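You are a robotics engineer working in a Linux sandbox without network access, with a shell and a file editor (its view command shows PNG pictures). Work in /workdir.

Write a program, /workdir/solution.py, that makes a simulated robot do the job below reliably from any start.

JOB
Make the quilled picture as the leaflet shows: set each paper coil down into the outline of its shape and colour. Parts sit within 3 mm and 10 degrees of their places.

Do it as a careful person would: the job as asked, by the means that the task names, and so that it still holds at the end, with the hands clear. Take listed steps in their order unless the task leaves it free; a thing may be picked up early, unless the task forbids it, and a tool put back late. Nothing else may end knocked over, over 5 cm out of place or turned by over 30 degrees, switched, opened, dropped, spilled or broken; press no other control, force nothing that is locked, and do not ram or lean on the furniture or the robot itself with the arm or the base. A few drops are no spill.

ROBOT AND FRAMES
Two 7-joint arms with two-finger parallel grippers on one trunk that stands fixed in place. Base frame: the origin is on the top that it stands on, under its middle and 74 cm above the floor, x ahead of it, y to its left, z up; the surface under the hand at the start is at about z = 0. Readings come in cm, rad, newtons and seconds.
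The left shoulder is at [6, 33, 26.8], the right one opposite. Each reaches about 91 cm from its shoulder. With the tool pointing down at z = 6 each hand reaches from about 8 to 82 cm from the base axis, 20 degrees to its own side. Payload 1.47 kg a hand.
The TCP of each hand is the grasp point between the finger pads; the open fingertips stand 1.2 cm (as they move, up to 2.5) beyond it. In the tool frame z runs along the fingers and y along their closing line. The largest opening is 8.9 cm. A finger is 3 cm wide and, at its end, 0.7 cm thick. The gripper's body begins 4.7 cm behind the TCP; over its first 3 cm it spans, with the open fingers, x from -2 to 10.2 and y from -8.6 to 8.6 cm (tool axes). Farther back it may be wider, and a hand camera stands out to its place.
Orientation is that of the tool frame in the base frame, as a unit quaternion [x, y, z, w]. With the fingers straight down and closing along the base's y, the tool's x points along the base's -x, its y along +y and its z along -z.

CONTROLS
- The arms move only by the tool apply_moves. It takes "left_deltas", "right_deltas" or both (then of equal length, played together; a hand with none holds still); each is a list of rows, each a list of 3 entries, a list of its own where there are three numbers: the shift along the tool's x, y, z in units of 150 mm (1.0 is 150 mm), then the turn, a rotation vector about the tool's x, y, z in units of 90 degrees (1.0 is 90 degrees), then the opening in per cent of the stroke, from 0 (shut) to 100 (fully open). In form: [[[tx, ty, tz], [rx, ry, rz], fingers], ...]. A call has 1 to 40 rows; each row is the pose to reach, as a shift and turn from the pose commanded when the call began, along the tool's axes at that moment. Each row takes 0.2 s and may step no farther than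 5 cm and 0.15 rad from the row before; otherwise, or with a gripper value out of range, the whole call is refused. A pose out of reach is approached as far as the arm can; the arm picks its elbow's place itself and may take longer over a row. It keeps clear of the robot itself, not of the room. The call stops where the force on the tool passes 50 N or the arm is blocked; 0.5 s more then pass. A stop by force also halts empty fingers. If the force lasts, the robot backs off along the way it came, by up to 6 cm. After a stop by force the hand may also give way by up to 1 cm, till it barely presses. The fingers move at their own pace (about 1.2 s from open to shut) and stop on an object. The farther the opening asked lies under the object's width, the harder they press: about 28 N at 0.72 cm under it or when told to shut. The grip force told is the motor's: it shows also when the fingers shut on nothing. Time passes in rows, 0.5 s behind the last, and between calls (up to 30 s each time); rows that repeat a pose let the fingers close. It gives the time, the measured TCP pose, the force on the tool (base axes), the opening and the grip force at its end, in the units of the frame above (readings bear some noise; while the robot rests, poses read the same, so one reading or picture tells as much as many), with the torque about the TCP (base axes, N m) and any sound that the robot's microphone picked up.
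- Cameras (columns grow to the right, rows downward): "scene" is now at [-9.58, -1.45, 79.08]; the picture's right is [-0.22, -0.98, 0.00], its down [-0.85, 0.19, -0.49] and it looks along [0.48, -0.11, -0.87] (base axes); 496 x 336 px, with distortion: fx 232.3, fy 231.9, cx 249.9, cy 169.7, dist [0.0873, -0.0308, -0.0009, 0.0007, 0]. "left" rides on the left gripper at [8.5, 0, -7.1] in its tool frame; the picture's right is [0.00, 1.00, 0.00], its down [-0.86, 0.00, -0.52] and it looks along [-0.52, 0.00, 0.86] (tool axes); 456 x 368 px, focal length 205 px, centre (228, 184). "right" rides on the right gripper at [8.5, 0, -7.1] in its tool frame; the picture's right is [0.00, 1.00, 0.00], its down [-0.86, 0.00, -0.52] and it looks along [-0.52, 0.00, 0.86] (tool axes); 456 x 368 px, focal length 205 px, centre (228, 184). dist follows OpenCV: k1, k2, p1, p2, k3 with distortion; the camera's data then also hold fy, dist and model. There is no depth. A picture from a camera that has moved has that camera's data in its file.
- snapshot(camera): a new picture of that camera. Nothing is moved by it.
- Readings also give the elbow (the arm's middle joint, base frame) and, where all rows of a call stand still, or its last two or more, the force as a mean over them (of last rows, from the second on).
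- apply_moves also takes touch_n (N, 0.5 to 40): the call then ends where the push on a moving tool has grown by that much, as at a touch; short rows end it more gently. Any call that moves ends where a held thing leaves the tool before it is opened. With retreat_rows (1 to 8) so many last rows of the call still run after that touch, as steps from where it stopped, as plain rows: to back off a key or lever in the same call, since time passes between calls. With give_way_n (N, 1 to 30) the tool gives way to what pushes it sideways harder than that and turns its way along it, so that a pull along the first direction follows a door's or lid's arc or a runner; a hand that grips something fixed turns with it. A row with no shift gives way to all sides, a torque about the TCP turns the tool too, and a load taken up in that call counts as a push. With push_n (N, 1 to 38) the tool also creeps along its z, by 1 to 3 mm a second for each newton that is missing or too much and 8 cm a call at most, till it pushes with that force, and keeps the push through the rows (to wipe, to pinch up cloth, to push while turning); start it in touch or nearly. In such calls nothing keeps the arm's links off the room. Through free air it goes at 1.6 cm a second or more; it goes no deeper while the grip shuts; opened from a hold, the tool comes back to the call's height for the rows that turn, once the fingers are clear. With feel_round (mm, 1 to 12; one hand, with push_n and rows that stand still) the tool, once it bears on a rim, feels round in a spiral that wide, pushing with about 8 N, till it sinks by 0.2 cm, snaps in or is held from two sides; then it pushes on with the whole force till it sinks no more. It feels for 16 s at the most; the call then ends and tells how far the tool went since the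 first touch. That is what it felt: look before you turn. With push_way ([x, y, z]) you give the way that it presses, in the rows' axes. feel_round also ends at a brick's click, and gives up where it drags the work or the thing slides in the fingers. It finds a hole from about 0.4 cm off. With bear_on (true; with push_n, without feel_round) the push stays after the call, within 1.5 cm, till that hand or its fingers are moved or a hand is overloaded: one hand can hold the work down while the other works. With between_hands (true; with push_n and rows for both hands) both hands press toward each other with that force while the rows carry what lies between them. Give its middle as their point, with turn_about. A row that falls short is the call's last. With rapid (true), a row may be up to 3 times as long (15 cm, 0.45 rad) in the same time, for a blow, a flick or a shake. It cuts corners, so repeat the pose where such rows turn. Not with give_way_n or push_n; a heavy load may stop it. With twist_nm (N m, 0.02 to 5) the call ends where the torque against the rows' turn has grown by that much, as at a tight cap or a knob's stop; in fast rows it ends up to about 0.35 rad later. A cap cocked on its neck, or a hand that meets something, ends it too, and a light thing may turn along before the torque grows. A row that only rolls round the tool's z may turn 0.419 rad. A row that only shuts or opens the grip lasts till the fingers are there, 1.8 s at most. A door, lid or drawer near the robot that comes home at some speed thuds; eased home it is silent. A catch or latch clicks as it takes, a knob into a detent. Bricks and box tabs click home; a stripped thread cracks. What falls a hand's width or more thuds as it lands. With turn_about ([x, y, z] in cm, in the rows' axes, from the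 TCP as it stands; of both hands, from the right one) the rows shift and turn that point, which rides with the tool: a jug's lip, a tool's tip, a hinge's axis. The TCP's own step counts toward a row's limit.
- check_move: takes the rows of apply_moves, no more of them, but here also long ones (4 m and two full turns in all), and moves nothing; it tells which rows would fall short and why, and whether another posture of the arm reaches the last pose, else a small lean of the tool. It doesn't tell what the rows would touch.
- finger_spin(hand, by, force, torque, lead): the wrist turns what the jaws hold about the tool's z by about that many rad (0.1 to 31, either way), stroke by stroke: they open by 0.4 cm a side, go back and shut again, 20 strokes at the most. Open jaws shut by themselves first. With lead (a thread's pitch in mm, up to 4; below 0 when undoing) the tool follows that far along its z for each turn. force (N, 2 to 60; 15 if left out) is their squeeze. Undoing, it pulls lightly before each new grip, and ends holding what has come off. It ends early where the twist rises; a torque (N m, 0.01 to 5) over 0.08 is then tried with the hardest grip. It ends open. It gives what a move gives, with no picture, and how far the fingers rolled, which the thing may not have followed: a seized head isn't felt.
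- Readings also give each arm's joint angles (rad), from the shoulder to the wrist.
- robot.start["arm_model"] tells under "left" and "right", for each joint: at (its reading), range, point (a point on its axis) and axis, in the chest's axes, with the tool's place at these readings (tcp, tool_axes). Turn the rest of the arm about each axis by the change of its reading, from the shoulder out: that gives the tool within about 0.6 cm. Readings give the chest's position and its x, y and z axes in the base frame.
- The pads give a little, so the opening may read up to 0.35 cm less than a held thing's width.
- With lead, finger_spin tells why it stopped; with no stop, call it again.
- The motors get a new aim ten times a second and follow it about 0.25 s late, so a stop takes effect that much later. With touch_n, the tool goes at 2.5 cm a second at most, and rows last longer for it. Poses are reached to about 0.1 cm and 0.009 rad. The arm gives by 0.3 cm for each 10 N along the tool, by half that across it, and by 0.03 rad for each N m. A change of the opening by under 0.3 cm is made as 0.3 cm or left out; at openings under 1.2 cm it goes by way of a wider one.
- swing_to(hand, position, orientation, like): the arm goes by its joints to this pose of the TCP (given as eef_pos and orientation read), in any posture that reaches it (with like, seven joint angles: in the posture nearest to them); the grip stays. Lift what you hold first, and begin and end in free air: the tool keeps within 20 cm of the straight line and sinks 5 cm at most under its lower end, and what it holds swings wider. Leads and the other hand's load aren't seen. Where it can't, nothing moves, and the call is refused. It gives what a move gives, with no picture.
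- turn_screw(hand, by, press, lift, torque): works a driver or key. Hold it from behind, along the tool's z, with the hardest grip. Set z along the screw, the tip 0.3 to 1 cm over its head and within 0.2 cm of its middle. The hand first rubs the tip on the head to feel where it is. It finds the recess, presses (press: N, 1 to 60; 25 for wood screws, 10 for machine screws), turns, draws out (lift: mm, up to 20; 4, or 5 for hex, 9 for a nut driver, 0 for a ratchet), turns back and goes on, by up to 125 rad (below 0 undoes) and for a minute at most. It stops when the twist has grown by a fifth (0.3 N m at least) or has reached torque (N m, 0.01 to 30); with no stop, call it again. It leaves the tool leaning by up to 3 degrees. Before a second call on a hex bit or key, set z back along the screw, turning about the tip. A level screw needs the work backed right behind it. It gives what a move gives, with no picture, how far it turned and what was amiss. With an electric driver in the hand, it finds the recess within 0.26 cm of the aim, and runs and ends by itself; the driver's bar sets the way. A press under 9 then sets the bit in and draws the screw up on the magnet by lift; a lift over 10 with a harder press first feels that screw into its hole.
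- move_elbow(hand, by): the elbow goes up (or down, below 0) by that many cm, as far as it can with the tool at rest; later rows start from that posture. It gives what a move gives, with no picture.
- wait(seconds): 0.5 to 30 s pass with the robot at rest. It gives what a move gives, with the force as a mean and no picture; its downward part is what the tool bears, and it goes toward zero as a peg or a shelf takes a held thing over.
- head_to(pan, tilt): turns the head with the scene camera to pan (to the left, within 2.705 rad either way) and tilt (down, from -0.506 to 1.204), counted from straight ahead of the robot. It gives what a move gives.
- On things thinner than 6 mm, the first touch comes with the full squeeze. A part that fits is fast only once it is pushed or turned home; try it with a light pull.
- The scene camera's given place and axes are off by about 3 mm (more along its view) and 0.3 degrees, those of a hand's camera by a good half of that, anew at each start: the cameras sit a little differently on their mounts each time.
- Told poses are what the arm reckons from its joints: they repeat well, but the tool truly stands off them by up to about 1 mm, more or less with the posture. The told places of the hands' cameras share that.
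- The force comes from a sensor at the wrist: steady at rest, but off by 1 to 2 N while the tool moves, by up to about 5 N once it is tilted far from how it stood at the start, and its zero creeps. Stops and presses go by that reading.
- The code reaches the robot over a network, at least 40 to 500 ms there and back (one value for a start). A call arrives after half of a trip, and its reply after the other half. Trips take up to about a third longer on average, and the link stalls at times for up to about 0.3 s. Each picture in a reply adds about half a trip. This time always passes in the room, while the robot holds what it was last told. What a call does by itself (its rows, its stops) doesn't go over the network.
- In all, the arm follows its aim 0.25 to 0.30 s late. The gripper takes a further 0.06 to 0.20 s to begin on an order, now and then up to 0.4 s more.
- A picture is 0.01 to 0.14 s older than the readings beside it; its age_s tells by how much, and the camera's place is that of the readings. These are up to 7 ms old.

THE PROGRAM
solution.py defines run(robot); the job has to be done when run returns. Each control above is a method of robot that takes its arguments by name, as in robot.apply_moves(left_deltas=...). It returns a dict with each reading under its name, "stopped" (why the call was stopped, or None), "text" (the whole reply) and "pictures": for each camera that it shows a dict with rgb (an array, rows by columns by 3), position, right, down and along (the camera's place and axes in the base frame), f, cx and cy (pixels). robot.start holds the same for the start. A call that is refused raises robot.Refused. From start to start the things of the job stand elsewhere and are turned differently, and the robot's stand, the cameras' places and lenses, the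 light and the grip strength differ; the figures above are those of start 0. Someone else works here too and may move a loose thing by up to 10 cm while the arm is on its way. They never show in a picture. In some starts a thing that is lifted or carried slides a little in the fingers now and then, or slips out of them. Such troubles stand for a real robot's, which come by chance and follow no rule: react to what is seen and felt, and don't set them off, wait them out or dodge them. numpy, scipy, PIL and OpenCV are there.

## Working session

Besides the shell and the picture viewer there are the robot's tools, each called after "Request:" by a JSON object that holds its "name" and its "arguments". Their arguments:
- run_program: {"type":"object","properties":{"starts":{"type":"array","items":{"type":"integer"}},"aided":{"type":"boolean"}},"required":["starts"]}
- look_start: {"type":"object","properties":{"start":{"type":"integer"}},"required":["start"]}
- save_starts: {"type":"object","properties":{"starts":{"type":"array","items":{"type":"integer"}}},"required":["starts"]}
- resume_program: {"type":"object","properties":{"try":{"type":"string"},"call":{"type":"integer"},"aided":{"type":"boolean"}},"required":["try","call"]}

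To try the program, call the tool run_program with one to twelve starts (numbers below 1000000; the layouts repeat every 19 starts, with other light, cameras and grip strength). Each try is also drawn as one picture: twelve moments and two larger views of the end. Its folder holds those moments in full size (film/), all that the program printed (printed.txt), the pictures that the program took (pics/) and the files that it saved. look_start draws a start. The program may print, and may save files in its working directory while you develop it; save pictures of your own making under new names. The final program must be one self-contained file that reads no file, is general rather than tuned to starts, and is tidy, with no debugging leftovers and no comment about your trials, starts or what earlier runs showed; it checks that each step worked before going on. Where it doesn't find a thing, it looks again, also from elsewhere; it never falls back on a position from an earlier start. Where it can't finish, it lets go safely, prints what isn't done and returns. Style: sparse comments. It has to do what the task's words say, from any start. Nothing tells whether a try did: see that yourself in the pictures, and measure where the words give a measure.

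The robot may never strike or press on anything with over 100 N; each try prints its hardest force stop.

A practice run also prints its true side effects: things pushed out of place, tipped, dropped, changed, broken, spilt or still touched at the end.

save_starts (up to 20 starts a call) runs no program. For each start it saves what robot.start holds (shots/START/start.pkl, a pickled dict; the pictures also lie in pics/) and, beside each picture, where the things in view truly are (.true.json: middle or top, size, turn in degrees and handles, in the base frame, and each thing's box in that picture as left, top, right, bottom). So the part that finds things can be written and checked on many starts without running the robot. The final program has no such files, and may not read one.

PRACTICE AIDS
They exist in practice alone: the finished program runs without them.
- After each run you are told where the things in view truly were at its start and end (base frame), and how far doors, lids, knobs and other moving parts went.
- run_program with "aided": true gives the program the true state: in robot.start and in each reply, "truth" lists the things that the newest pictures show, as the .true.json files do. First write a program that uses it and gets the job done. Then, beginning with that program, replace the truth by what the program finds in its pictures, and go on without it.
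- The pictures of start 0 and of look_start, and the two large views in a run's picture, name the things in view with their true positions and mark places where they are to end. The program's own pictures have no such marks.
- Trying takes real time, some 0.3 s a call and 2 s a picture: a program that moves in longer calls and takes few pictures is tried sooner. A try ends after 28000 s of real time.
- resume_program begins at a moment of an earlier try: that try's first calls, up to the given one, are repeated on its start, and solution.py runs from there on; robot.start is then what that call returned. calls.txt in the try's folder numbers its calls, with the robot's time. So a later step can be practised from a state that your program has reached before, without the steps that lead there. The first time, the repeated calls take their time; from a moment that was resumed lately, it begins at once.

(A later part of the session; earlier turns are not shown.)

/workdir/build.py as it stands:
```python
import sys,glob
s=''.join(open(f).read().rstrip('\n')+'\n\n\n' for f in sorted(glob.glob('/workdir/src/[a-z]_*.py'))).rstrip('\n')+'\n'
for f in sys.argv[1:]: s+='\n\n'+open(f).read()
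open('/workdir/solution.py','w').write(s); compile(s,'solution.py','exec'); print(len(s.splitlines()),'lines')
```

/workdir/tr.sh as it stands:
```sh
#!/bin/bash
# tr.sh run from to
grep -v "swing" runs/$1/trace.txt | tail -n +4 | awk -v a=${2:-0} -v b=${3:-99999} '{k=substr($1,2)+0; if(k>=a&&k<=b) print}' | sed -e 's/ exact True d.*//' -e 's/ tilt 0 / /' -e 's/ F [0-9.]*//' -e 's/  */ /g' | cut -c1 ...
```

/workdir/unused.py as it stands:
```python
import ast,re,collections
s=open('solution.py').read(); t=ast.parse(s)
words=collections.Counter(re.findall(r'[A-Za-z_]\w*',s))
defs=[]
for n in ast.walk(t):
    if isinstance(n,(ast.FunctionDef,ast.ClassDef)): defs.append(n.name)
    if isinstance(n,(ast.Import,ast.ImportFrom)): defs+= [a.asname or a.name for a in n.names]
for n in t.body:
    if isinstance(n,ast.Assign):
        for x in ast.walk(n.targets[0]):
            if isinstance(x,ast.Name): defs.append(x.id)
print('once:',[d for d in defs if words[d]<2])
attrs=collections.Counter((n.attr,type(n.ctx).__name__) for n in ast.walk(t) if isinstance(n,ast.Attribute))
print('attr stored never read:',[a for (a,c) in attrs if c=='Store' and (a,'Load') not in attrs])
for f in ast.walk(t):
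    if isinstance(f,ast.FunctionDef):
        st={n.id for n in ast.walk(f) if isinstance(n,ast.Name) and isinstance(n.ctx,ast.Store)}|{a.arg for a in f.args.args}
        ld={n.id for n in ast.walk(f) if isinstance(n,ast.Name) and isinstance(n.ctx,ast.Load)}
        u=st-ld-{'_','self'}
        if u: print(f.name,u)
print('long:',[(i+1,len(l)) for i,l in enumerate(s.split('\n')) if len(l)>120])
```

```bash
cd /workdir; python3 chk.py 029; grep -B8 -A6 "NO GRASP" runs/029_start51/trace.txt | sed -e 's/ exact True d.*//' -e 's/  */ /g' | cut -c1-170; echo; grep -B5 -A8 "SHORT" runs/029_start58/trace.txt | sed -e 's/ exact True d.*//' -e 's/  */ /g' | cut -c1-260
```

```text
029_start50 15 bad [] unseen [15, 16, 17, 18]
029_start51 15 bad [] unseen [14, 16, 17, 18]
029_start52 15 bad [] unseen [14, 16, 17, 18]
029_start53 15 bad [] unseen [14, 16, 17, 18]
029_start54 15 bad [] unseen [14, 16, 17, 18]
029_start55 15 bad [] unseen [14, 16, 17, 18]
029_start56 18 bad [] unseen [17]
029_start57 16 bad [] unseen [16, 17, 18]
029_start58 15 bad [] unseen [14, 16, 17, 18]
029_start59 15 bad [] unseen [14, 16, 17, 18]
029_start60 15 bad [] unseen [14, 16, 17, 18]
029_start61 15 bad [] unseen [14, 16, 17, 18]
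[349 484s] could_travel no right hand would fall short: row 5, 6, 7 (row 5: the arm would meet the robot's body; short by 1.6 cm and 0.524 rad; no clear posture reaches t
[350 484s] could_travel no right hand would fall short: row 5, 6, 7 (row 5: the arm would meet the robot's body; short by 1.6 cm and 0.052 rad; no clear posture reaches t
[351 484s] could_travel no right hand would fall short: row 4, 5, 6, 7 (row 4: the arm would meet the robot's body; short by 0.9 cm and 0.279 rad; no clear posture reache
[352 484s] could_travel no right hand would fall short: row 7 (row 7: the arm would meet the robot's body; short by 5.0 cm and 0.0 rad; no clear posture reaches the last 
[353 484s] could_travel no right hand would fall short: row 7 (row 7: the arm would meet the robot's body; short by 5.0 cm and 0.0 rad; no clear posture reaches the last 
[354 484s] could_travel no right hand would fall short: row 5, 6, 7 (row 5: the arm would meet the robot's body; short by 1.1 cm and 0.209 rad; no clear posture reaches t
[355 484s] could_travel no right hand would fall short: row 5, 6, 7 (row 5: the arm would meet the robot's body; short by 0.7 cm and 0.14 rad; no clear posture reaches th
[356 484s] could_travel no right hand would fall short: row 7 (row 7: the arm would meet the robot's body; short by 5.0 cm and 0.0 rad; no clear posture reaches the last 
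[356 484s] choose NO GRASP red [ 13.9 -30.26 0.8 ]
[356 484s] choose NO GRASP 
[362 505s] locate red [ 14.2 -30.69 0.88] tilt 1 yaw -0 agree 0.95
[362 505s] examine EXAMINE red [ 13.9 -30.26 0.8 ]
[363 505s] could_travel no right hand would fall short: row 7 (row 7: the arm would meet the robot's body; short by 4.1 cm and 0.0 rad; no clear posture reaches the last 
[364 505s] could_travel no right hand would fall short: row 6, 7 (row 6: the arm would meet the robot's body; short by 1.9 cm and 0.157 rad; no clear posture reaches the 
[365 505s] could_travel no right hand would fall short: row 6, 7 (row 6: the arm would meet the robot's body; short by 0.8 cm and 0.087 rad; no clear posture reaches the 
[366 505s] could_travel no right hand would fall short: row 6, 7 (row 6: the arm would meet the robot's body; short by 1.6 cm and 0.087 rad; no clear posture reaches the 

[101 157s] insert True orange dz 0.05 at [39.29 7. ]
[112 169s] grip True right yellow at [ 31.86 -13.62 1.3 ] tilt 0 sc 0.83 cost 0.6 lean 0 turn -123 w 2.00/1.99 F 18.2
[116 176s] insert False yellow dz 0.30 at [42.47 9.53] MISS
[119 180s] shifted yellow SLID
[120 182s] STOP apply_moves stopped in row 6 (right hand): the held thing left the tool; the commanded pose is now the measured one
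[120 182s] travel SHORT right [ 44.5 -12.78 7.8 ] [ 44.3 -10.82 7.82] 'time: 182.0\nleft_eef_pos: [39.03, 44.89, 14.94]\nleft_orientation: [0.708, 0.706, -0.001, 0.001]\nleft_ft_force: [0.5, -0.3, 0.0]\nleft_moment: [0.03, 0.07, 0.0]\nleft_gripper_width: 2.48\
[126 190s] locate yellow [42.79 -0.77 3.14] tilt 16 yaw -28 agree 0.64
[132 199s] locate yellow [42.78 -0.75 3.2 ] tilt 10 yaw -27 agree 0.71
[132 199s] examine EXAMINE yellow [ 44.3 -10.82 7.82]
[132 199s] still_holds LOST [42.71 -0.76 9.48]
[132 199s] set_down right [42.71 -0.76 9.48] lean 0
[139 209s] grip True right yellow at [42.78 -0.75 3.2 ] tilt 10 sc 0.71 cost 1.2 lean 0 turn -68 w 1.99/1.99 F 17.8 exact False d [-0.37 0.16 -1.96 -0.1 0.92 -0.5 ]
[144 218s] set_down right [ 43.18 -12.51 7.78] lean 14
[151 226s] mirrored no [0.72, 0.32]
```

```bash
cd /workdir; W=190 ./tr.sh 029_start51 300 420 | grep -v could_travel; ./tr.sh 029_start51 300 420 | grep -c could_travel; echo; W=190 ./tr.sh 026_start32 330 520 | grep -v could_travel;  ./tr.sh 026_start32 | grep -c could_travel; for d in runs/02[689]_*; do n=$(grep -c "could_travel" $d/trace.txt); [ $n -gt 0 ] && echo $d $n; done
```

```text
[310 447s] grip True left red at [31.24 22.54 1.3 ] sc 0.93 cost 0.0 lean 0 turn 113 w 1.68/1.68
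[314 454s] insert True red dz 0.00 at [42.28 -9.11]
[325 467s] grip True left red at [24.51 15.28 1.3 ] sc 0.97 cost 0.0 lean 0 turn 29 w 1.68/1.68
[329 474s] insert True red dz -0.02 at [ 39.11 -10.21]
[356 484s] choose NO GRASP red [ 13.9 -30.26 0.8 ]
[356 484s] choose NO GRASP 
[362 505s] locate red [ 14.2 -30.69 0.88] tilt 1 yaw -0 agree 0.95
[362 505s] examine EXAMINE red [ 13.9 -30.26 0.8 ]
[382 534s] grip True right red at [ 14.2 -30.69 0.88] tilt 1 sc 0.95 cost 20.1 lean 30 turn -1 w 1.68/1.68 exact False d [-0.66 -0.15 -0.63 0.3 -0.1 0.36]
[388 544s] set_down right [ 31.92 -25.24 7.83] lean 32
[397 552s] grip True right red at [ 28.56 -25.34 1.3 ] sc 0.97 cost 0.0 lean 0 turn -19 w 1.68/1.68
[401 559s] insert True red dz -0.00 at [ 45.29 -11.13]
[411 570s] inspect filled 19
30

[331 455s] grip True left red at [24.58 15.29 1.3 ] sc 0.95 cost 0.0 lean 0 turn 59 w 1.68/1.68
[335 462s] insert True red dz -0.01 at [ 39.15 -10.24]
[349 479s] grip True right red at [ 11.38 -22.92 0.8 ] sc 0.93 cost 1.1 lean 24 turn -2 w 1.68/1.68 exact False d [-0.08 -0.25 0.11 0.11 -0.05 -0. ]
[355 489s] set_down right [ 28.11 -23.31 7.8 ] lean 24
[364 497s] grip True right red at [ 27.22 -23.77 1.3 ] sc 0.97 cost 0.0 lean 0 turn 6 w 1.68/1.68
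[368 504s] insert True red dz 0.01 at [ 45.22 -11.21]
[378 515s] inspect filled 19
0
runs/029_start50 3
runs/029_start51 30
```

```bash
cd /workdir; python3 build.py; python3 unused.py; cp -r src src_030; cp solution.py final_030.py; grep -c '"""\|#' solution.py; grep -n '#' solution.py; grep -n 'print(\|open(\|truth\|pickle' solution.py
```

```text
1904 lines
once: []
attr stored never read: []
long: []
123
16:# ---------------------------------------------------------------- the kit
31:# Outlines in the board's frame: colour, centre of the widest part, and direction away from the point (degrees).
49:# ---------------------------------------------------------------- geometry
178:# ---------------------------------------------------------------- pictures
298:# ---------------------------------------------------------------- board and tray
300:CANVAS_GLARE = 1.35  # pixels by which the bright canvas shows beyond its edge
537:# ---------------------------------------------------------------- coils
772:# ---------------------------------------------------------------- what lies where
781:        self.top = None  # about where its right side faces, while it is being turned back over
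966:# ---------------------------------------------------------------- the hands
1088:    # ------------------------------------------------------------ where the arm can go
1165:    # ------------------------------------------------------------ moving
1232:# ---------------------------------------------------------------- choosing a grip
1466:# ---------------------------------------------------------------- the job
1468:# Places to look from: x and y in the tray's frame, height, and the direction in which the camera stands out (degrees).
1476:SEATED, BLOCKED = 0.16, 0.8  # heights left at a touch; between them the coil has met the rim
1536:    # ------------------------------------------------------------ finding things
1649:    # ------------------------------------------------------------ picking
1742:    # ------------------------------------------------------------ putting down
1849:    # ------------------------------------------------------------ the whole picture
1901:        print('Stopped early:', repr(reason))
1904:    print('Not done, these outlines are empty: ' + ', '.join(empty) if empty else 'All coils sit in their outlines.')
```

Request:
{"name": "run_program", "arguments": {"starts": [100,101,102,103,104,105,106,107,108,109,110,111]}}

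```text
start 100: the program ran to its end; ended at 750 s after 476 calls; force stops 0; side effects: none; picture: runs/030_start100/film.png
truly, at the start (base frame, cm): framed quilling board middle [33.8, -2.7, 1.6], turned -91.0 degrees; brown round coil middle [37.8, 31.1, 1.3], turned -94.0 degrees; orange petal coil middle [29.8, -36.5, 1.3], turned 113.0 degrees; yellow petal coil middle [47.7, 15.6, 1.3], turned -95.0 degrees; orange petal coil middle [44.4, 23.8, 1.3], turned 106.0 degrees; yellow petal coil middle [30.7, 16.8, 1.3], turned -96.0 degrees; orange petal coil middle [36.7, -29.5, 1.3], turned 89.0 degrees; yellow petal coil middle [36.6, -36.7, 1.3], turned -82.0 degrees; orange petal coil middle [42.3, -19.8, 1.3], turned 10.0 degrees; yellow petal coil middle [33.8, -22.8, 1.3], turned 14.0 degrees; green leaf coil middle [37.5, 16.7, 1.3], turned 78.0 degrees; green leaf coil middle [24.0, 24.2, 1.3], turned -72.0 degrees; purple oval coil middle [43.5, -29.6, 1.3], turned 67.0 degrees; blue wing coil middle [20.7, -22.0, 1.3], turned -106.0 degrees; blue wing coil middle [47.2, -11.0, 1.3], turned -103.0 degrees; pink wing coil middle [37.6, 23.9, 1.3], turned -105.0 degrees
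truly, at the end (base frame, cm): framed quilling board middle [33.8, -2.7, 1.6], turned -91.0 degrees; brown round coil middle [35.9, 2.1, 2.9], turned -105.0 degrees; orange petal coil middle [34.4, 5.7, 2.9], turned 112.0 degrees; yellow petal coil middle [34.2, -1.7, 2.9], turned -114.0 degrees; orange petal coil middle [39.6, 3.5, 2.9], turned 21.0 degrees; yellow petal coil middle [32.1, 3.6, 2.9], turned 156.0 degrees; orange petal coil middle [32.1, 0.6, 2.9], turned -159.0 degrees; yellow petal coil middle [39.5, 0.5, 2.9], turned -23.0 degrees; orange petal coil middle [37.3, -1.7, 2.9], turned -68.0 degrees; yellow petal coil middle [37.4, 5.8, 2.9], turned 66.0 degrees; green leaf coil middle [27.2, 5.1, 2.9], turned 74.0 degrees; green leaf coil middle [27.2, -0.9, 2.9], turned 104.0 degrees; purple oval coil middle [37.6, -9.4, 2.9], turned 164.0 degrees; blue wing coil middle [39.8, -7.1, 2.9], turned 45.0 degrees; blue wing coil middle [38.3, -12.4, 2.9], turned -78.0 degrees; pink wing coil middle [35.4, -11.0, 2.9], turned -144.0 degrees
All coils sit in their outlines.

start 101: the program ran to its end; ended at 663 s after 450 calls; force stops 0; side effects: none; picture: runs/030_start101/film.png
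truly, at the start (base frame, cm): framed quilling board middle [34.5, 1.0, 1.6], turned -90.0 degrees; brown round coil middle [37.9, 34.9, 1.3], turned -93.0 degrees; orange petal coil middle [31.1, -32.9, 1.3], turned 114.0 degrees; yellow petal coil middle [44.7, 20.5, 1.3], turned -70.0 degrees; orange petal coil middle [44.7, 27.7, 1.3], turned 107.0 degrees; yellow petal coil middle [31.1, 20.5, 1.3], turned -95.0 degrees; orange petal coil middle [37.9, -25.7, 1.3], turned 90.0 degrees; yellow petal coil middle [37.9, -32.9, 1.3], turned -81.0 degrees; orange petal coil middle [46.8, -20.6, 1.3], turned -152.0 degrees; yellow petal coil middle [31.1, -18.5, 1.3], turned -87.0 degrees; green leaf coil middle [40.2, 21.3, 1.3], turned 91.0 degrees; green leaf coil middle [24.3, 27.7, 1.3], turned -71.0 degrees; purple oval coil middle [44.7, -25.7, 1.3], turned 68.0 degrees; blue wing coil middle [8.1, -17.2, 0.8], turned -87.0 degrees; blue wing coil middle [36.5, -20.3, 1.3], turned -31.0 degrees; pink wing coil middle [37.9, 27.7, 1.3], turned -104.0 degrees
truly, at the end (base frame, cm): framed quilling board middle [34.5, 1.0, 1.6], turned -90.0 degrees; brown round coil middle [36.6, 5.8, 2.9], turned 177.0 degrees; orange petal coil middle [32.8, 4.3, 2.9], turned -158.0 degrees; yellow petal coil middle [38.0, 9.5, 2.9], turned 67.0 degrees; orange petal coil middle [34.9, 9.5, 2.9], turned 113.0 degrees; yellow petal coil middle [32.8, 7.3, 2.9], turned 157.0 degrees; orange petal coil middle [40.3, 7.3, 2.9], turned 23.0 degrees; yellow petal coil middle [40.1, 4.3, 2.9], turned -23.0 degrees; orange petal coil middle [38.0, 2.1, 2.9], turned -67.0 degrees; yellow petal coil middle [35.0, 2.2, 2.9], turned -112.0 degrees; green leaf coil middle [27.9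, 8.8, 2.9], turned 75.0 degrees; green leaf coil middle [27.9, 2.7, 2.9], turned 103.0 degrees; purple oval coil middle [38.5, -5.6, 2.9], turned 165.0 degrees; blue wing coil middle [39.2, -8.6, 2.9], turned -77.0 degrees; blue wing coil middle [40.6, -3.3, 2.9], turned 46.0 degrees; pink wing coil middle [37.4, -3.1, 2.9], turned 113.0 degrees
All coils sit in their outlines.

start 102: the program ran to its end; ended at 584 s after 393 calls; force stops 0; side effects: none; picture: runs/030_start102/film.png
truly, at the start (base frame, cm): framed quilling board middle [35.3, -15.1, 1.6], turned -90.0 degrees; brown round coil middle [38.7, 18.8, 1.3], turned -93.0 degrees; orange petal coil middle [31.9, -49.0, 1.3], turned 114.0 degrees; yellow petal coil middle [48.4, 5.4, 1.3], turned 49.0 degrees; orange petal coil middle [45.5, 11.6, 1.3], turned 107.0 degrees; yellow petal coil middle [31.9, 4.4, 1.3], turned -95.0 degrees; orange petal coil middle [38.7, -41.8, 1.3], turned 90.0 degrees; yellow petal coil middle [38.7, -49.0, 1.3], turned -81.0 degrees; orange petal coil middle [47.4, -33.4, 1.3], turned 153.0 degrees; yellow petal coil middle [31.9, -34.6, 1.3], turned -87.0 degrees; green leaf coil middle [38.7, 2.5, 1.3], turned -72.0 degrees; green leaf coil middle [25.1, 11.6, 1.3], turned -71.0 degrees; purple oval coil middle [45.5, -41.8, 1.3], turned 68.0 degrees; blue wing coil middle [25.5, -43.9, 1.3], turned -56.0 degrees; blue wing coil middle [38.7, -34.6, 1.3], turned 109.0 degrees; pink wing coil middle [38.7, 11.6, 1.3], turned -104.0 degrees
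truly, at the end (base frame, cm): framed quilling board middle [35.3, -15.1, 1.6], turned -90.0 degrees; brown round coil middle [37.4, -10.3, 2.9], turned 176.0 degrees; orange petal coil middle [38.9, -13.9, 2.9], turned -68.0 degrees; yellow petal coil middle [33.7, -8.8, 2.9], turned 157.0 degrees; orange petal coil middle [35.8, -6.5, 2.9], turned 112.0 degrees; yellow petal coil middle [35.8, -14.0, 2.9], turned -112.0 degrees; orange petal coil middle [33.6, -11.9, 2.9], turned -158.0 degrees; yellow petal coil middle [38.9, -6.6, 2.9], turned 68.0 degrees; orange petal coil middle [41.0, -8.8, 2.9], turned 23.0 degrees; yellow petal coil middle [41.0, -11.8, 2.9], turned -22.0 degrees; green leaf coil middle [28.7, -13.4, 2.9], turned -75.0 degrees; green leaf coil middle [28.7, -7.3, 2.9], turned -105.0 degrees; purple oval coil middle [39.4, -21.6, 2.9], turned 165.0 degrees; blue wing coil middle [40.0, -24.7, 2.9], turned -77.0 degrees; blue wing coil middle [41.4, -19.4, 2.9], turned 47.0 degrees; pink wing coil middle [37.1, -23.4, 2.9], turned -143.0 degrees
All coils sit in their outlines.

start 103: the program ran to its end; ended at 618 s after 412 calls; force stops 0; side effects: none; picture: runs/030_start103/film.png
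truly, at the start (base frame, cm): framed quilling board middle [34.5, 6.0, 1.6], turned -90.0 degrees; brown round coil middle [37.9, 39.9, 1.3], turned -93.0 degrees; orange petal coil middle [31.1, -27.9, 1.3], turned 114.0 degrees; yellow petal coil middle [47.8, 16.0, 1.3], turned -102.0 degrees; orange petal coil middle [44.7, 32.7, 1.3], turned 107.0 degrees; yellow petal coil middle [30.2, 22.6, 1.3], turned 16.0 degrees; orange petal coil middle [37.9, -20.7, 1.3], turned 90.0 degrees; yellow petal coil middle [37.9, -27.9, 1.3], turned -81.0 degrees; orange petal coil middle [46.7, -14.2, 1.3], turned 113.0 degrees; yellow petal coil middle [31.1, -13.5, 1.3], turned -87.0 degrees; green leaf coil middle [41.7, 27.2, 1.3], turned -37.0 degrees; green leaf coil middle [24.3, 32.7, 1.3], turned -71.0 degrees; purple oval coil middle [44.7, -20.7, 1.3], turned 68.0 degrees; blue wing coil middle [22.9, -22.8, 1.3], turned 68.0 degrees; blue wing coil middle [37.9, -13.5, 1.3], turned 109.0 degrees; pink wing coil middle [37.9, 32.7, 1.3], turned -104.0 degrees
truly, at the end (base frame, cm): framed quilling board middle [34.5, 6.0, 1.6], turned -90.0 degrees; brown round coil middle [36.5, 10.9, 2.9], turned -103.0 degrees; orange petal coil middle [32.7, 9.3, 2.9], turned -158.0 degrees; yellow petal coil middle [32.8, 12.3, 2.9], turned 157.0 degrees; orange petal coil middle [40.2, 12.3, 2.9], turned 23.0 degrees; yellow petal coil middle [38.1, 14.5, 2.9], turned 68.0 degrees; orange petal coil middle [34.9, 14.5, 2.9], turned 113.0 degrees; yellow petal coil middle [40.2, 9.3, 2.9], turned -22.0 degrees; orange petal coil middle [38.0, 7.1, 2.9], turned -67.0 degrees; yellow petal coil middle [35.0, 7.1, 2.9], turned -112.0 degrees; green leaf coil middle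 [27.9, 13.7, 2.9], turned -105.0 degrees; green leaf coil middle [27.9, 7.6, 2.9], turned -75.0 degrees; purple oval coil middle [38.5, -0.6, 2.9], turned 165.0 degrees; blue wing coil middle [40.7, 1.7, 2.9], turned 47.0 degrees; blue wing coil middle [39.2, -3.6, 2.9], turned -77.0 degrees; pink wing coil middle [36.2, -2.3, 2.9], turned -143.0 degrees
All coils sit in their outlines.

start 104: the program ran to its end; ended at 692 s after 421 calls; force stops 0; side effects: none; picture: runs/030_start104/film.png
truly, at the start (base frame, cm): framed quilling board middle [34.5, 5.9, 1.6], turned -89.0 degrees; brown round coil middle [37.1, 39.9, 1.3], turned -92.0 degrees; orange petal coil middle [31.9, -28.1, 1.3], turned 115.0 degrees; yellow petal coil middle [47.5, 21.7, 1.3], turned 66.0 degrees; orange petal coil middle [44.1, 32.8, 1.3], turned 109.0 degrees; yellow petal coil middle [30.7, 25.3, 1.3], turned -94.0 degrees; orange petal coil middle [38.5, -20.7, 1.3], turned 91.0 degrees; yellow petal coil middle [38.7, -27.9, 1.3], turned -80.0 degrees; orange petal coil middle [48.2, -15.2, 1.3], turned 150.0 degrees; yellow petal coil middle [32.7, -12.6, 1.3], turned -69.0 degrees; green leaf coil middle [37.5, 25.5, 1.3], turned 80.0 degrees; green leaf coil middle [23.7, 32.4, 1.3], turned -70.0 degrees; purple oval coil middle [45.3, -20.5, 1.3], turned 70.0 degrees; blue wing coil middle [24.1, -26.5, 1.3], turned -28.0 degrees; blue wing coil middle [40.6, -15.9, 1.3], turned 2.0 degrees; pink wing coil middle [37.3, 32.7, 1.3], turned -102.0 degrees
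truly, at the end (base frame, cm): framed quilling board middle [34.5, 5.9, 1.6], turned -89.0 degrees; brown round coil middle [36.4, 10.8, 2.9], turned -101.0 degrees; orange petal coil middle [32.8, 9.2, 2.9], turned -156.0 degrees; yellow petal coil middle [32.7, 12.1, 2.9], turned 159.0 degrees; orange petal coil middle [40.1, 12.4, 2.9], turned 24.0 degrees; yellow petal coil middle [34.9, 7.1, 2.9], turned -111.0 degrees; orange petal coil middle [34.8, 14.5, 2.9], turned 115.0 degrees; yellow petal coil middle [37.9, 14.5, 2.9], turned 69.0 degrees; orange petal coil middle [38.0, 7.1, 2.9], turned -66.0 degrees; yellow petal coil middle [40.1, 9.3, 2.9], turned -20.0 degrees; green leaf coil middle [27.7, 13.5, 2.9], turned 76.0 degrees; green leaf coil middle [27.9, 7.5, 2.9], turned 106.0 degrees; purple oval coil middle [38.7, -0.6, 2.9], turned 167.0 degrees; blue wing coil middle [39.5, -3.6, 2.9], turned -76.0 degrees; blue wing coil middle [40.7, 1.8, 2.9], turned 48.0 degrees; pink wing coil middle [37.6, 1.9, 2.9], turned 114.0 degrees
All coils sit in their outlines.

start 105: the program ran to its end; ended at 813 s after 466 calls; force stops 0; side effects: none; picture: runs/030_start105/film.png
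truly, at the start (base frame, cm): framed quilling board middle [29.7, -11.7, 1.6], turned -90.0 degrees; brown round coil middle [33.3, 22.2, 1.3], turned -94.0 degrees; orange petal coil middle [26.1, -45.6, 1.3], turned 113.0 degrees; yellow petal coil middle [36.7, 5.9, 1.3], turned 131.0 degrees; orange petal coil middle [40.1, 14.9, 1.3], turned 107.0 degrees; yellow petal coil middle [26.4, 7.8, 1.3], turned -96.0 degrees; orange petal coil middle [33.0, -38.4, 1.3], turned 89.0 degrees; yellow petal coil middle [32.9, -45.6, 1.3], turned -81.0 degrees; orange petal coil middle [37.5, -29.4, 1.3], turned -101.0 degrees; yellow petal coil middle [26.2, -31.2, 1.3], turned -88.0 degrees; green leaf coil middle [31.7, 6.2, 1.3], turned 100.0 degrees; green leaf coil middle [19.7, 15.0, 1.3], turned -71.0 degrees; purple oval coil middle [39.8, -38.5, 1.3], turned 68.0 degrees; blue wing coil middle [16.7, -37.1, 1.3], turned -102.0 degrees; blue wing coil middle [33.0, -31.2, 1.3], turned 108.0 degrees; pink wing coil middle [33.3, 15.0, 1.3], turned -104.0 degrees
truly, at the end (base frame, cm): framed quilling board middle [29.7, -11.7, 1.6], turned -90.0 degrees; brown round coil middle [31.8, -7.0, 2.9], turned -78.0 degrees; orange petal coil middle [35.5, -5.5, 2.9], turned 22.0 degrees; yellow petal coil middle [28.1, -5.4, 2.9], turned 156.0 degrees; orange petal coil middle [30.3, -3.3, 2.9], turned 112.0 degrees; yellow petal coil middle [30.2, -10.6, 2.9], turned -113.0 degrees; orange petal coil middle [28.0, -8.4, 2.9], turned -158.0 degrees; yellow petal coil middle [35.5, -8.5, 2.9], turned -22.0 degrees; orange petal coil middle [33.3, -10.7, 2.9], turned -66.0 degrees; yellow petal coil middle [33.3, -3.3, 2.9], turned 67.0 degrees; green leaf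 coil middle [23.1, -10.0, 2.9], turned 104.0 degrees; green leaf coil middle [23.2, -4.0, 2.9], turned -105.0 degrees; purple oval coil middle [33.7, -18.3, 2.9], turned 165.0 degrees; blue wing coil middle [34.4, -21.4, 2.9], turned -75.0 degrees; blue wing coil middle [35.8, -16.1, 2.9], turned 47.0 degrees; pink wing coil middle [31.5, -20.1, 2.9], turned -143.0 degrees
All coils sit in their outlines.

start 106: the program ran to its end; ended at 550 s after 413 calls; force stops 0; side effects: none; picture: runs/030_start106/film.png
truly, at the start (base frame, cm): framed quilling board middle [34.7, -7.3, 1.6], turned -91.0 degrees; brown round coil middle [38.8, 26.5, 1.3], turned -94.0 degrees; orange petal coil middle [30.6, -41.1, 1.3], turned 113.0 degrees; yellow petal coil middle [47.2, 8.9, 1.3], turned 21.0 degrees; orange petal coil middle [45.4, 19.2, 1.3], turned 106.0 degrees; yellow petal coil middle [31.7, 12.3, 1.3], turned -96.0 degrees; orange petal coil middle [37.6, -34.0, 1.3], turned 89.0 degrees; yellow petal coil middle [37.4, -41.2, 1.3], turned -82.0 degrees; orange petal coil middle [47.3, -23.8, 1.3], turned -23.0 degrees; yellow petal coil middle [30.9, -26.7, 1.3], turned -88.0 degrees; green leaf coil middle [40.3, 11.5, 1.3], turned -92.0 degrees; green leaf coil middle [25.0, 19.6, 1.3], turned -72.0 degrees; purple oval coil middle [44.4, -34.2, 1.3], turned 67.0 degrees; blue wing coil middle [25.7, -30.6, 1.3], turned -129.0 degrees; blue wing coil middle [42.6, -29.2, 1.3], turned -151.0 degrees; pink wing coil middle [38.6, 19.3, 1.3], turned -105.0 degrees
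truly, at the end (base frame, cm): framed quilling board middle [34.7, -7.3, 1.6], turned -91.0 degrees; brown round coil middle [36.8, -2.5, 2.9], turned -125.0 degrees; orange petal coil middle [35.3, 1.2, 2.9], turned 112.0 degrees; yellow petal coil middle [38.4, 1.2, 2.9], turned 66.0 degrees; orange petal coil middle [40.5, -1.1, 2.9], turned 22.0 degrees; yellow petal coil middle [35.2, -6.2, 2.9], turned -114.0 degrees; orange petal coil middle [33.1, -4.0, 2.9], turned -159.0 degrees; yellow petal coil middle [33.2, -0.9, 2.9], turned 156.0 degrees; orange petal coil middle [38.2, -6.3, 2.9], turned -69.0 degrees; yellow petal coil middle [40.4, -4.1, 2.9], turned -21.0 degrees; green leaf coil middle [28.3, 0.5, 2.9], turned -107.0 degrees; green leaf coil middle [28.1, -5.5, 2.9], turned -76.0 degrees; purple oval coil middle [38.6, -13.9, 2.9], turned 164.0 degrees; blue wing coil middle [40.7, -11.8, 2.9], turned 48.0 degrees; blue wing coil middle [39.3, -17.0, 2.9], turned -78.0 degrees; pink wing coil middle [36.3, -15.7, 2.9], turned -144.0 degrees
All coils sit in their outlines.

start 107: the program ran to its end; ended at 705 s after 455 calls; force stops 0; side effects: none; picture: runs/030_start107/film.png
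truly, at the start (base frame, cm): framed quilling board middle [30.7, 9.2, 1.6], turned -177.0 degrees; brown round coil middle [34.0, 41.1, 1.3], turned -94.0 degrees; orange petal coil middle [26.7, -26.7, 1.3], turned 113.0 degrees; yellow petal coil middle [39.7, 25.2, 1.3], turned -118.0 degrees; orange petal coil middle [40.8, 33.8, 1.3], turned 107.0 degrees; yellow petal coil middle [27.1, 26.7, 1.3], turned -96.0 degrees; orange petal coil middle [33.5, -19.5, 1.3], turned 89.0 degrees; yellow petal coil middle [33.5, -26.7, 1.3], turned -82.0 degrees; orange petal coil middle [40.3, -6.5, 1.3], turned 90.0 degrees; yellow petal coil middle [26.8, -12.3, 1.3], turned -88.0 degrees; green leaf coil middle [32.7, 24.0, 1.3], turned -161.0 degrees; green leaf coil middle [20.4, 34.0, 1.3], turned -71.0 degrees; purple oval coil middle [40.3, -19.6, 1.3], turned 68.0 degrees; blue wing coil middle [16.6, -29.9, 1.3], turned -93.0 degrees; blue wing coil middle [36.1, -13.3, 1.3], turned -15.0 degrees; pink wing coil middle [34.0, 33.9, 1.3], turned -104.0 degrees
truly, at the end (base frame, cm): framed quilling board middle [30.7, 9.2, 1.6], turned -177.0 degrees; brown round coil middle [35.6, 7.4, 2.9], turned 149.0 degrees; orange petal coil middle [32.0, 5.7, 2.9], turned -154.0 degrees; yellow petal coil middle [34.2, 3.6, 2.9], turned -109.0 degrees; orange petal coil middle [39.1, 9.2, 2.9], turned 26.0 degrees; yellow petal coil middle [31.8, 8.8, 2.9], turned 161.0 degrees; orange petal coil middle [37.2, 3.9, 2.9], turned -64.0 degrees; yellow petal coil middle [36.9, 11.3, 2.9], turned 71.0 degrees; orange petal coil middle [33.9, 11.0, 2.9], turned 116.0 degrees; yellow petal coil middle [39.3, 6.1, 2.9], turned -19.0 degrees; green leaf coil middle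 [32.0, 15.9, 2.9], turned -162.0 degrees; green leaf coil middle [37.9, 16.2, 2.9], turned 168.0 degrees; purple oval coil middle [24.3, 4.9, 2.9], turned 78.0 degrees; blue wing coil middle [21.3, 4.0, 2.9], turned -164.0 degrees; blue wing coil middle [26.7, 2.8, 2.9], turned -39.0 degrees; pink wing coil middle [26.8, 6.0, 2.9], turned 26.0 degrees
All coils sit in their outlines.

start 108: the program ran to its end; ended at 699 s after 393 calls; force stops 0; side effects: none; picture: runs/030_start108/film.png
truly, at the start (base frame, cm): framed quilling board middle [34.7, -6.7, 1.6], turned 5.0 degrees; brown round coil middle [38.0, 29.8, 1.3], turned -93.0 degrees; orange petal coil middle [31.8, -38.1, 1.3], turned 114.0 degrees; yellow petal coil middle [37.8, 10.3, 1.3], turned 13.0 degrees; orange petal coil middle [44.9, 22.6, 1.3], turned 108.0 degrees; yellow petal coil middle [31.6, 16.6, 1.3], turned 133.0 degrees; orange petal coil middle [38.5, -30.8, 1.3], turned 90.0 degrees; yellow petal coil middle [38.6, -38.0, 1.3], turned -81.0 degrees; orange petal coil middle [45.4, -22.6, 1.3], turned 65.0 degrees; yellow petal coil middle [31.7, -23.7, 1.3], turned -87.0 degrees; green leaf coil middle [39.9, 16.2, 1.3], turned 80.0 degrees; green leaf coil middle [24.5, 22.5, 1.3], turned -71.0 degrees; purple oval coil middle [45.3, -30.8, 1.3], turned 69.0 degrees; blue wing coil middle [26.8, -42.2, 1.3], turned 53.0 degrees; blue wing coil middle [38.5, -23.6, 1.3], turned 109.0 degrees; pink wing coil middle [38.1, 22.6, 1.3], turned -103.0 degrees
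truly, at the end (base frame, cm): framed quilling board middle [34.7, -6.6, 1.6], turned 5.0 degrees; brown round coil middle [29.7, -5.2, 2.9], turned 153.0 degrees; orange petal coil middle [26.2, -7.0, 2.9], turned -152.0 degrees; yellow petal coil middle [28.6, -9.0, 2.9], turned -108.0 degrees; orange petal coil middle [33.3, -3.2, 2.9], turned 28.0 degrees; yellow petal coil middle [25.9, -4.0, 2.9], turned 163.0 degrees; orange petal coil middle [31.7, -8.6, 2.9], turned -62.0 degrees; yellow petal coil middle [31.0, -1.3, 2.9], turned 73.0 degrees; orange petal coil middle [27.9, -1.6, 2.9], turned 118.0 degrees; yellow petal coil middle [33.6, -6.3, 2.9], turned -15.0 degrees; green leaf coil middle [33.7, -13.4, 2.9], turned 20.0 degrees; green leaf coil middle [27.7, -14.0, 2.9], turned -10.0 degrees; purple oval coil middle [40.9, -2.0, 2.9], turned 81.0 degrees; blue wing coil middle [43.9, -1.1, 2.9], turned 18.0 degrees; blue wing coil middle [38.5, -0.2, 2.9], turned 143.0 degrees; pink wing coil middle [38.5, -3.3, 2.9], turned -151.0 degrees
All coils sit in their outlines.

start 109: the program ran to its end; ended at 552 s after 375 calls; force stops 0; side effects: none; picture: runs/030_start109/film.png
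truly, at the start (base frame, cm): framed quilling board middle [34.6, -7.3, 1.6], turned -91.0 degrees; brown round coil middle [38.4, 26.6, 1.3], turned -94.0 degrees; orange petal coil middle [30.8, -41.1, 1.3], turned 113.0 degrees; yellow petal coil middle [45.0, 12.1, 1.3], turned -71.0 degrees; orange petal coil middle [45.1, 19.3, 1.3], turned 107.0 degrees; yellow petal coil middle [31.4, 12.3, 1.3], turned -96.0 degrees; orange petal coil middle [37.7, -34.0, 1.3], turned 89.0 degrees; yellow petal coil middle [37.6, -41.2, 1.3], turned -82.0 degrees; orange petal coil middle [48.3, -2.8, 1.3], turned -82.0 degrees; yellow petal coil middle [31.0, -26.7, 1.3], turned -88.0 degrees; green leaf coil middle [39.5, 9.7, 1.3], turned -71.0 degrees; green leaf coil middle [24.7, 19.6, 1.3], turned -72.0 degrees; purple oval coil middle [44.5, -34.1, 1.3], turned 68.0 degrees; blue wing coil middle [25.5, -29.6, 1.3], turned -113.0 degrees; blue wing coil middle [36.8, -23.7, 1.3], turned -150.0 degrees; pink wing coil middle [38.3, 19.4, 1.3], turned -104.0 degrees
truly, at the end (base frame, cm): framed quilling board middle [34.6, -7.3, 1.6], turned -91.0 degrees; brown round coil middle [36.7, -2.5, 2.9], turned 175.0 degrees; orange petal coil middle [35.2, 1.3, 2.9], turned 111.0 degrees; yellow petal coil middle [38.2, 1.2, 2.9], turned 67.0 degrees; orange petal coil middle [40.4, -1.0, 2.9], turned 22.0 degrees; yellow petal coil middle [32.9, -0.9, 2.9], turned 157.0 degrees; orange petal coil middle [33.0, -4.0, 2.9], turned -158.0 degrees; yellow petal coil middle [35.1, -6.1, 2.9], turned -113.0 degrees; orange petal coil middle [38.2, -6.2, 2.9], turned -68.0 degrees; yellow petal coil middle [40.4, -4.0, 2.9], turned -23.0 degrees; green leaf coil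 middle [28.1, 0.5, 2.9], turned -105.0 degrees; green leaf coil middle [28.1, -5.5, 2.9], turned -75.0 degrees; purple oval coil middle [38.6, -13.9, 2.9], turned 165.0 degrees; blue wing coil middle [40.7, -11.6, 2.9], turned 45.0 degrees; blue wing coil middle [39.2, -16.9, 2.9], turned -78.0 degrees; pink wing coil middle [36.3, -15.6, 2.9], turned -144.0 degrees
All coils sit in their outlines.

start 110: the program ran to its end; ended at 686 s after 452 calls; force stops 0; side effects: none; picture: runs/030_start110/film.png
truly, at the start (base frame, cm): framed quilling board middle [34.5, -4.0, 1.6], turned -90.0 degrees; brown round coil middle [37.9, 29.9, 1.3], turned -93.0 degrees; orange petal coil middle [31.1, -37.9, 1.3], turned 114.0 degrees; yellow petal coil middle [45.8, 17.0, 1.3], turned 3.0 degrees; orange petal coil middle [44.7, 22.7, 1.3], turned 107.0 degrees; yellow petal coil middle [30.5, 16.5, 1.3], turned -63.0 degrees; orange petal coil middle [37.9, -30.7, 1.3], turned 90.0 degrees; yellow petal coil middle [37.9, -37.9, 1.3], turned -81.0 degrees; orange petal coil middle [47.9, -18.3, 1.3], turned -94.0 degrees; yellow petal coil middle [32.6, -21.5, 1.3], turned 166.0 degrees; green leaf coil middle [36.6, 16.5, 1.3], turned -33.0 degrees; green leaf coil middle [24.3, 22.7, 1.3], turned -71.0 degrees; purple oval coil middle [44.7, -30.7, 1.3], turned 68.0 degrees; blue wing coil middle [22.6, -39.8, 1.3], turned 98.0 degrees; blue wing coil middle [41.0, -25.0, 1.3], turned -116.0 degrees; pink wing coil middle [37.9, 22.7, 1.3], turned -104.0 degrees
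truly, at the end (base frame, cm): framed quilling board middle [34.5, -4.0, 1.6], turned -90.0 degrees; brown round coil middle [36.5, 0.8, 2.9], turned -90.0 degrees; orange petal coil middle [38.1, -2.8, 2.9], turned -68.0 degrees; yellow petal coil middle [38.0, 4.5, 2.9], turned 68.0 degrees; orange petal coil middle [34.9, 4.5, 2.9], turned 113.0 degrees; yellow petal coil middle [35.0, -2.9, 2.9], turned -112.0 degrees; orange petal coil middle [32.8, -0.7, 2.9], turned -157.0 degrees; yellow petal coil middle [40.2, -0.7, 2.9], turned -22.0 degrees; orange petal coil middle [40.2, 2.4, 2.9], turned 23.0 degrees; yellow petal coil middle [32.8, 2.3, 2.9], turned 158.0 degrees; green leaf coil middle [27.9, -2.2, 2.9], turned -75.0 degrees; green leaf coil middle [27.9, 3.7, 2.9], turned -105.0 degrees; purple oval coil middle [38.5, -10.6, 2.9], turned 165.0 degrees; blue wing coil middle [40.6, -8.3, 2.9], turned 47.0 degrees; blue wing coil middle [39.2, -13.5, 2.9], turned -78.0 degrees; pink wing coil middle [36.3, -12.3, 2.9], turned -143.0 degrees
All coils sit in their outlines.

start 111: the program ran to its end; ended at 581 s after 421 calls; force stops 0; side effects: none; picture: runs/030_start111/film.png
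truly, at the start (base frame, cm): framed quilling board middle [29.5, -4.0, 1.6], turned -90.0 degrees; brown round coil middle [32.9, 29.9, 1.3], turned -93.0 degrees; orange petal coil middle [26.1, -37.9, 1.3], turned 114.0 degrees; yellow petal coil middle [39.7, 15.5, 1.3], turned -70.0 degrees; orange petal coil middle [39.7, 22.7, 1.3], turned 107.0 degrees; yellow petal coil middle [26.3, 17.9, 1.3], turned -81.0 degrees; orange petal coil middle [32.9, -30.7, 1.3], turned 90.0 degrees; yellow petal coil middle [32.9, -37.9, 1.3], turned -81.0 degrees; orange petal coil middle [43.5, -5.8, 1.3], turned 93.0 degrees; yellow petal coil middle [25.7, -21.5, 1.3], turned -1.0 degrees; green leaf coil middle [31.5, 14.8, 1.3], turned 144.0 degrees; green leaf coil middle [19.3, 22.7, 1.3], turned -71.0 degrees; purple oval coil middle [39.7, -30.7, 1.3], turned 68.0 degrees; blue wing coil middle [21.8, -26.0, 1.3], turned 114.0 degrees; blue wing coil middle [32.9, -23.5, 1.3], turned 109.0 degrees; pink wing coil middle [32.9, 22.7, 1.3], turned -104.0 degrees
truly, at the end (base frame, cm): framed quilling board middle [29.5, -4.0, 1.6], turned -90.0 degrees; brown round coil middle [31.5, 0.9, 2.9], turned -123.0 degrees; orange petal coil middle [33.1, -2.9, 2.9], turned -68.0 degrees; yellow petal coil middle [27.9, 2.3, 2.9], turned 158.0 degrees; orange petal coil middle [35.2, 2.4, 2.9], turned 22.0 degrees; yellow petal coil middle [30.0, -2.9, 2.9], turned -112.0 degrees; orange petal coil middle [27.8, -0.6, 2.9], turned -158.0 degrees; yellow petal coil middle [33.0, 4.5, 2.9], turned 67.0 degrees; orange petal coil middle [30.0, 4.5, 2.9], turned 112.0 degrees; yellow petal coil middle [35.2, -0.6, 2.9], turned -22.0 degrees; green leaf coil middle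 [22.9, -2.3, 2.9], turned 105.0 degrees; green leaf coil middle [22.9, 3.7, 2.9], turned -105.0 degrees; purple oval coil middle [33.5, -10.6, 2.9], turned 165.0 degrees; blue wing coil middle [34.3, -13.6, 2.9], turned -77.0 degrees; blue wing coil middle [35.6, -8.4, 2.9], turned 48.0 degrees; pink wing coil middle [31.3, -12.3, 2.9], turned -143.0 degrees
All coils sit in their outlines.
```

```bash
cd /workdir; ls runs/030_start100; ls runs/030_start100/pics | tail -12; ls runs/030_start100/film; tail -5 runs/030_start100/calls.txt | cut -c1-250; cat runs/030_start100/pics/$(ls runs/030_start100/pics | grep json | tail -1) | cut -c1-600; grep -c "left the tool" runs/030_*/calls.txt
```

```text
calls.txt
film
film.png
pics
printed.txt
solution.py
515_right.json
515_right.png
518_right.json
518_right.png
521_right.json
521_right.png
523_right.json
523_right.png
525_right.json
525_right.png
527_right.json
527_right.png
00_0s.png
01_35s.png
02_58s.png
03_92s.png
04_134s.png
05_169s.png
06_243s.png
07_302s.png
08_425s.png
09_583s.png
10_650s.png
11_750s.png
472 743.1 s apply_moves
473 743.5 s snapshot
474 746.2 s apply_moves
475 746.5 s snapshot
476 749.9 s apply_moves
{"position": [39.36, -9.23, 18.99], "right": [-0.7692, -0.639, 0.0005], "down": [-0.5461, 0.6578, 0.5189], "along": [-0.3318, 0.3988, -0.8549], "f": 204.8, "cx": 228.0, "cy": 184.0, "age_s": 0.05}
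runs/030_start100/calls.txt:0
runs/030_start101/calls.txt:0
runs/030_start102/calls.txt:0
runs/030_start103/calls.txt:0
runs/030_start104/calls.txt:0
runs/030_start105/calls.txt:0
runs/030_start106/calls.txt:0
runs/030_start107/calls.txt:0
runs/030_start108/calls.txt:0
runs/030_start109/calls.txt:0
runs/030_start110/calls.txt:0
runs/030_start111/calls.txt:0
```

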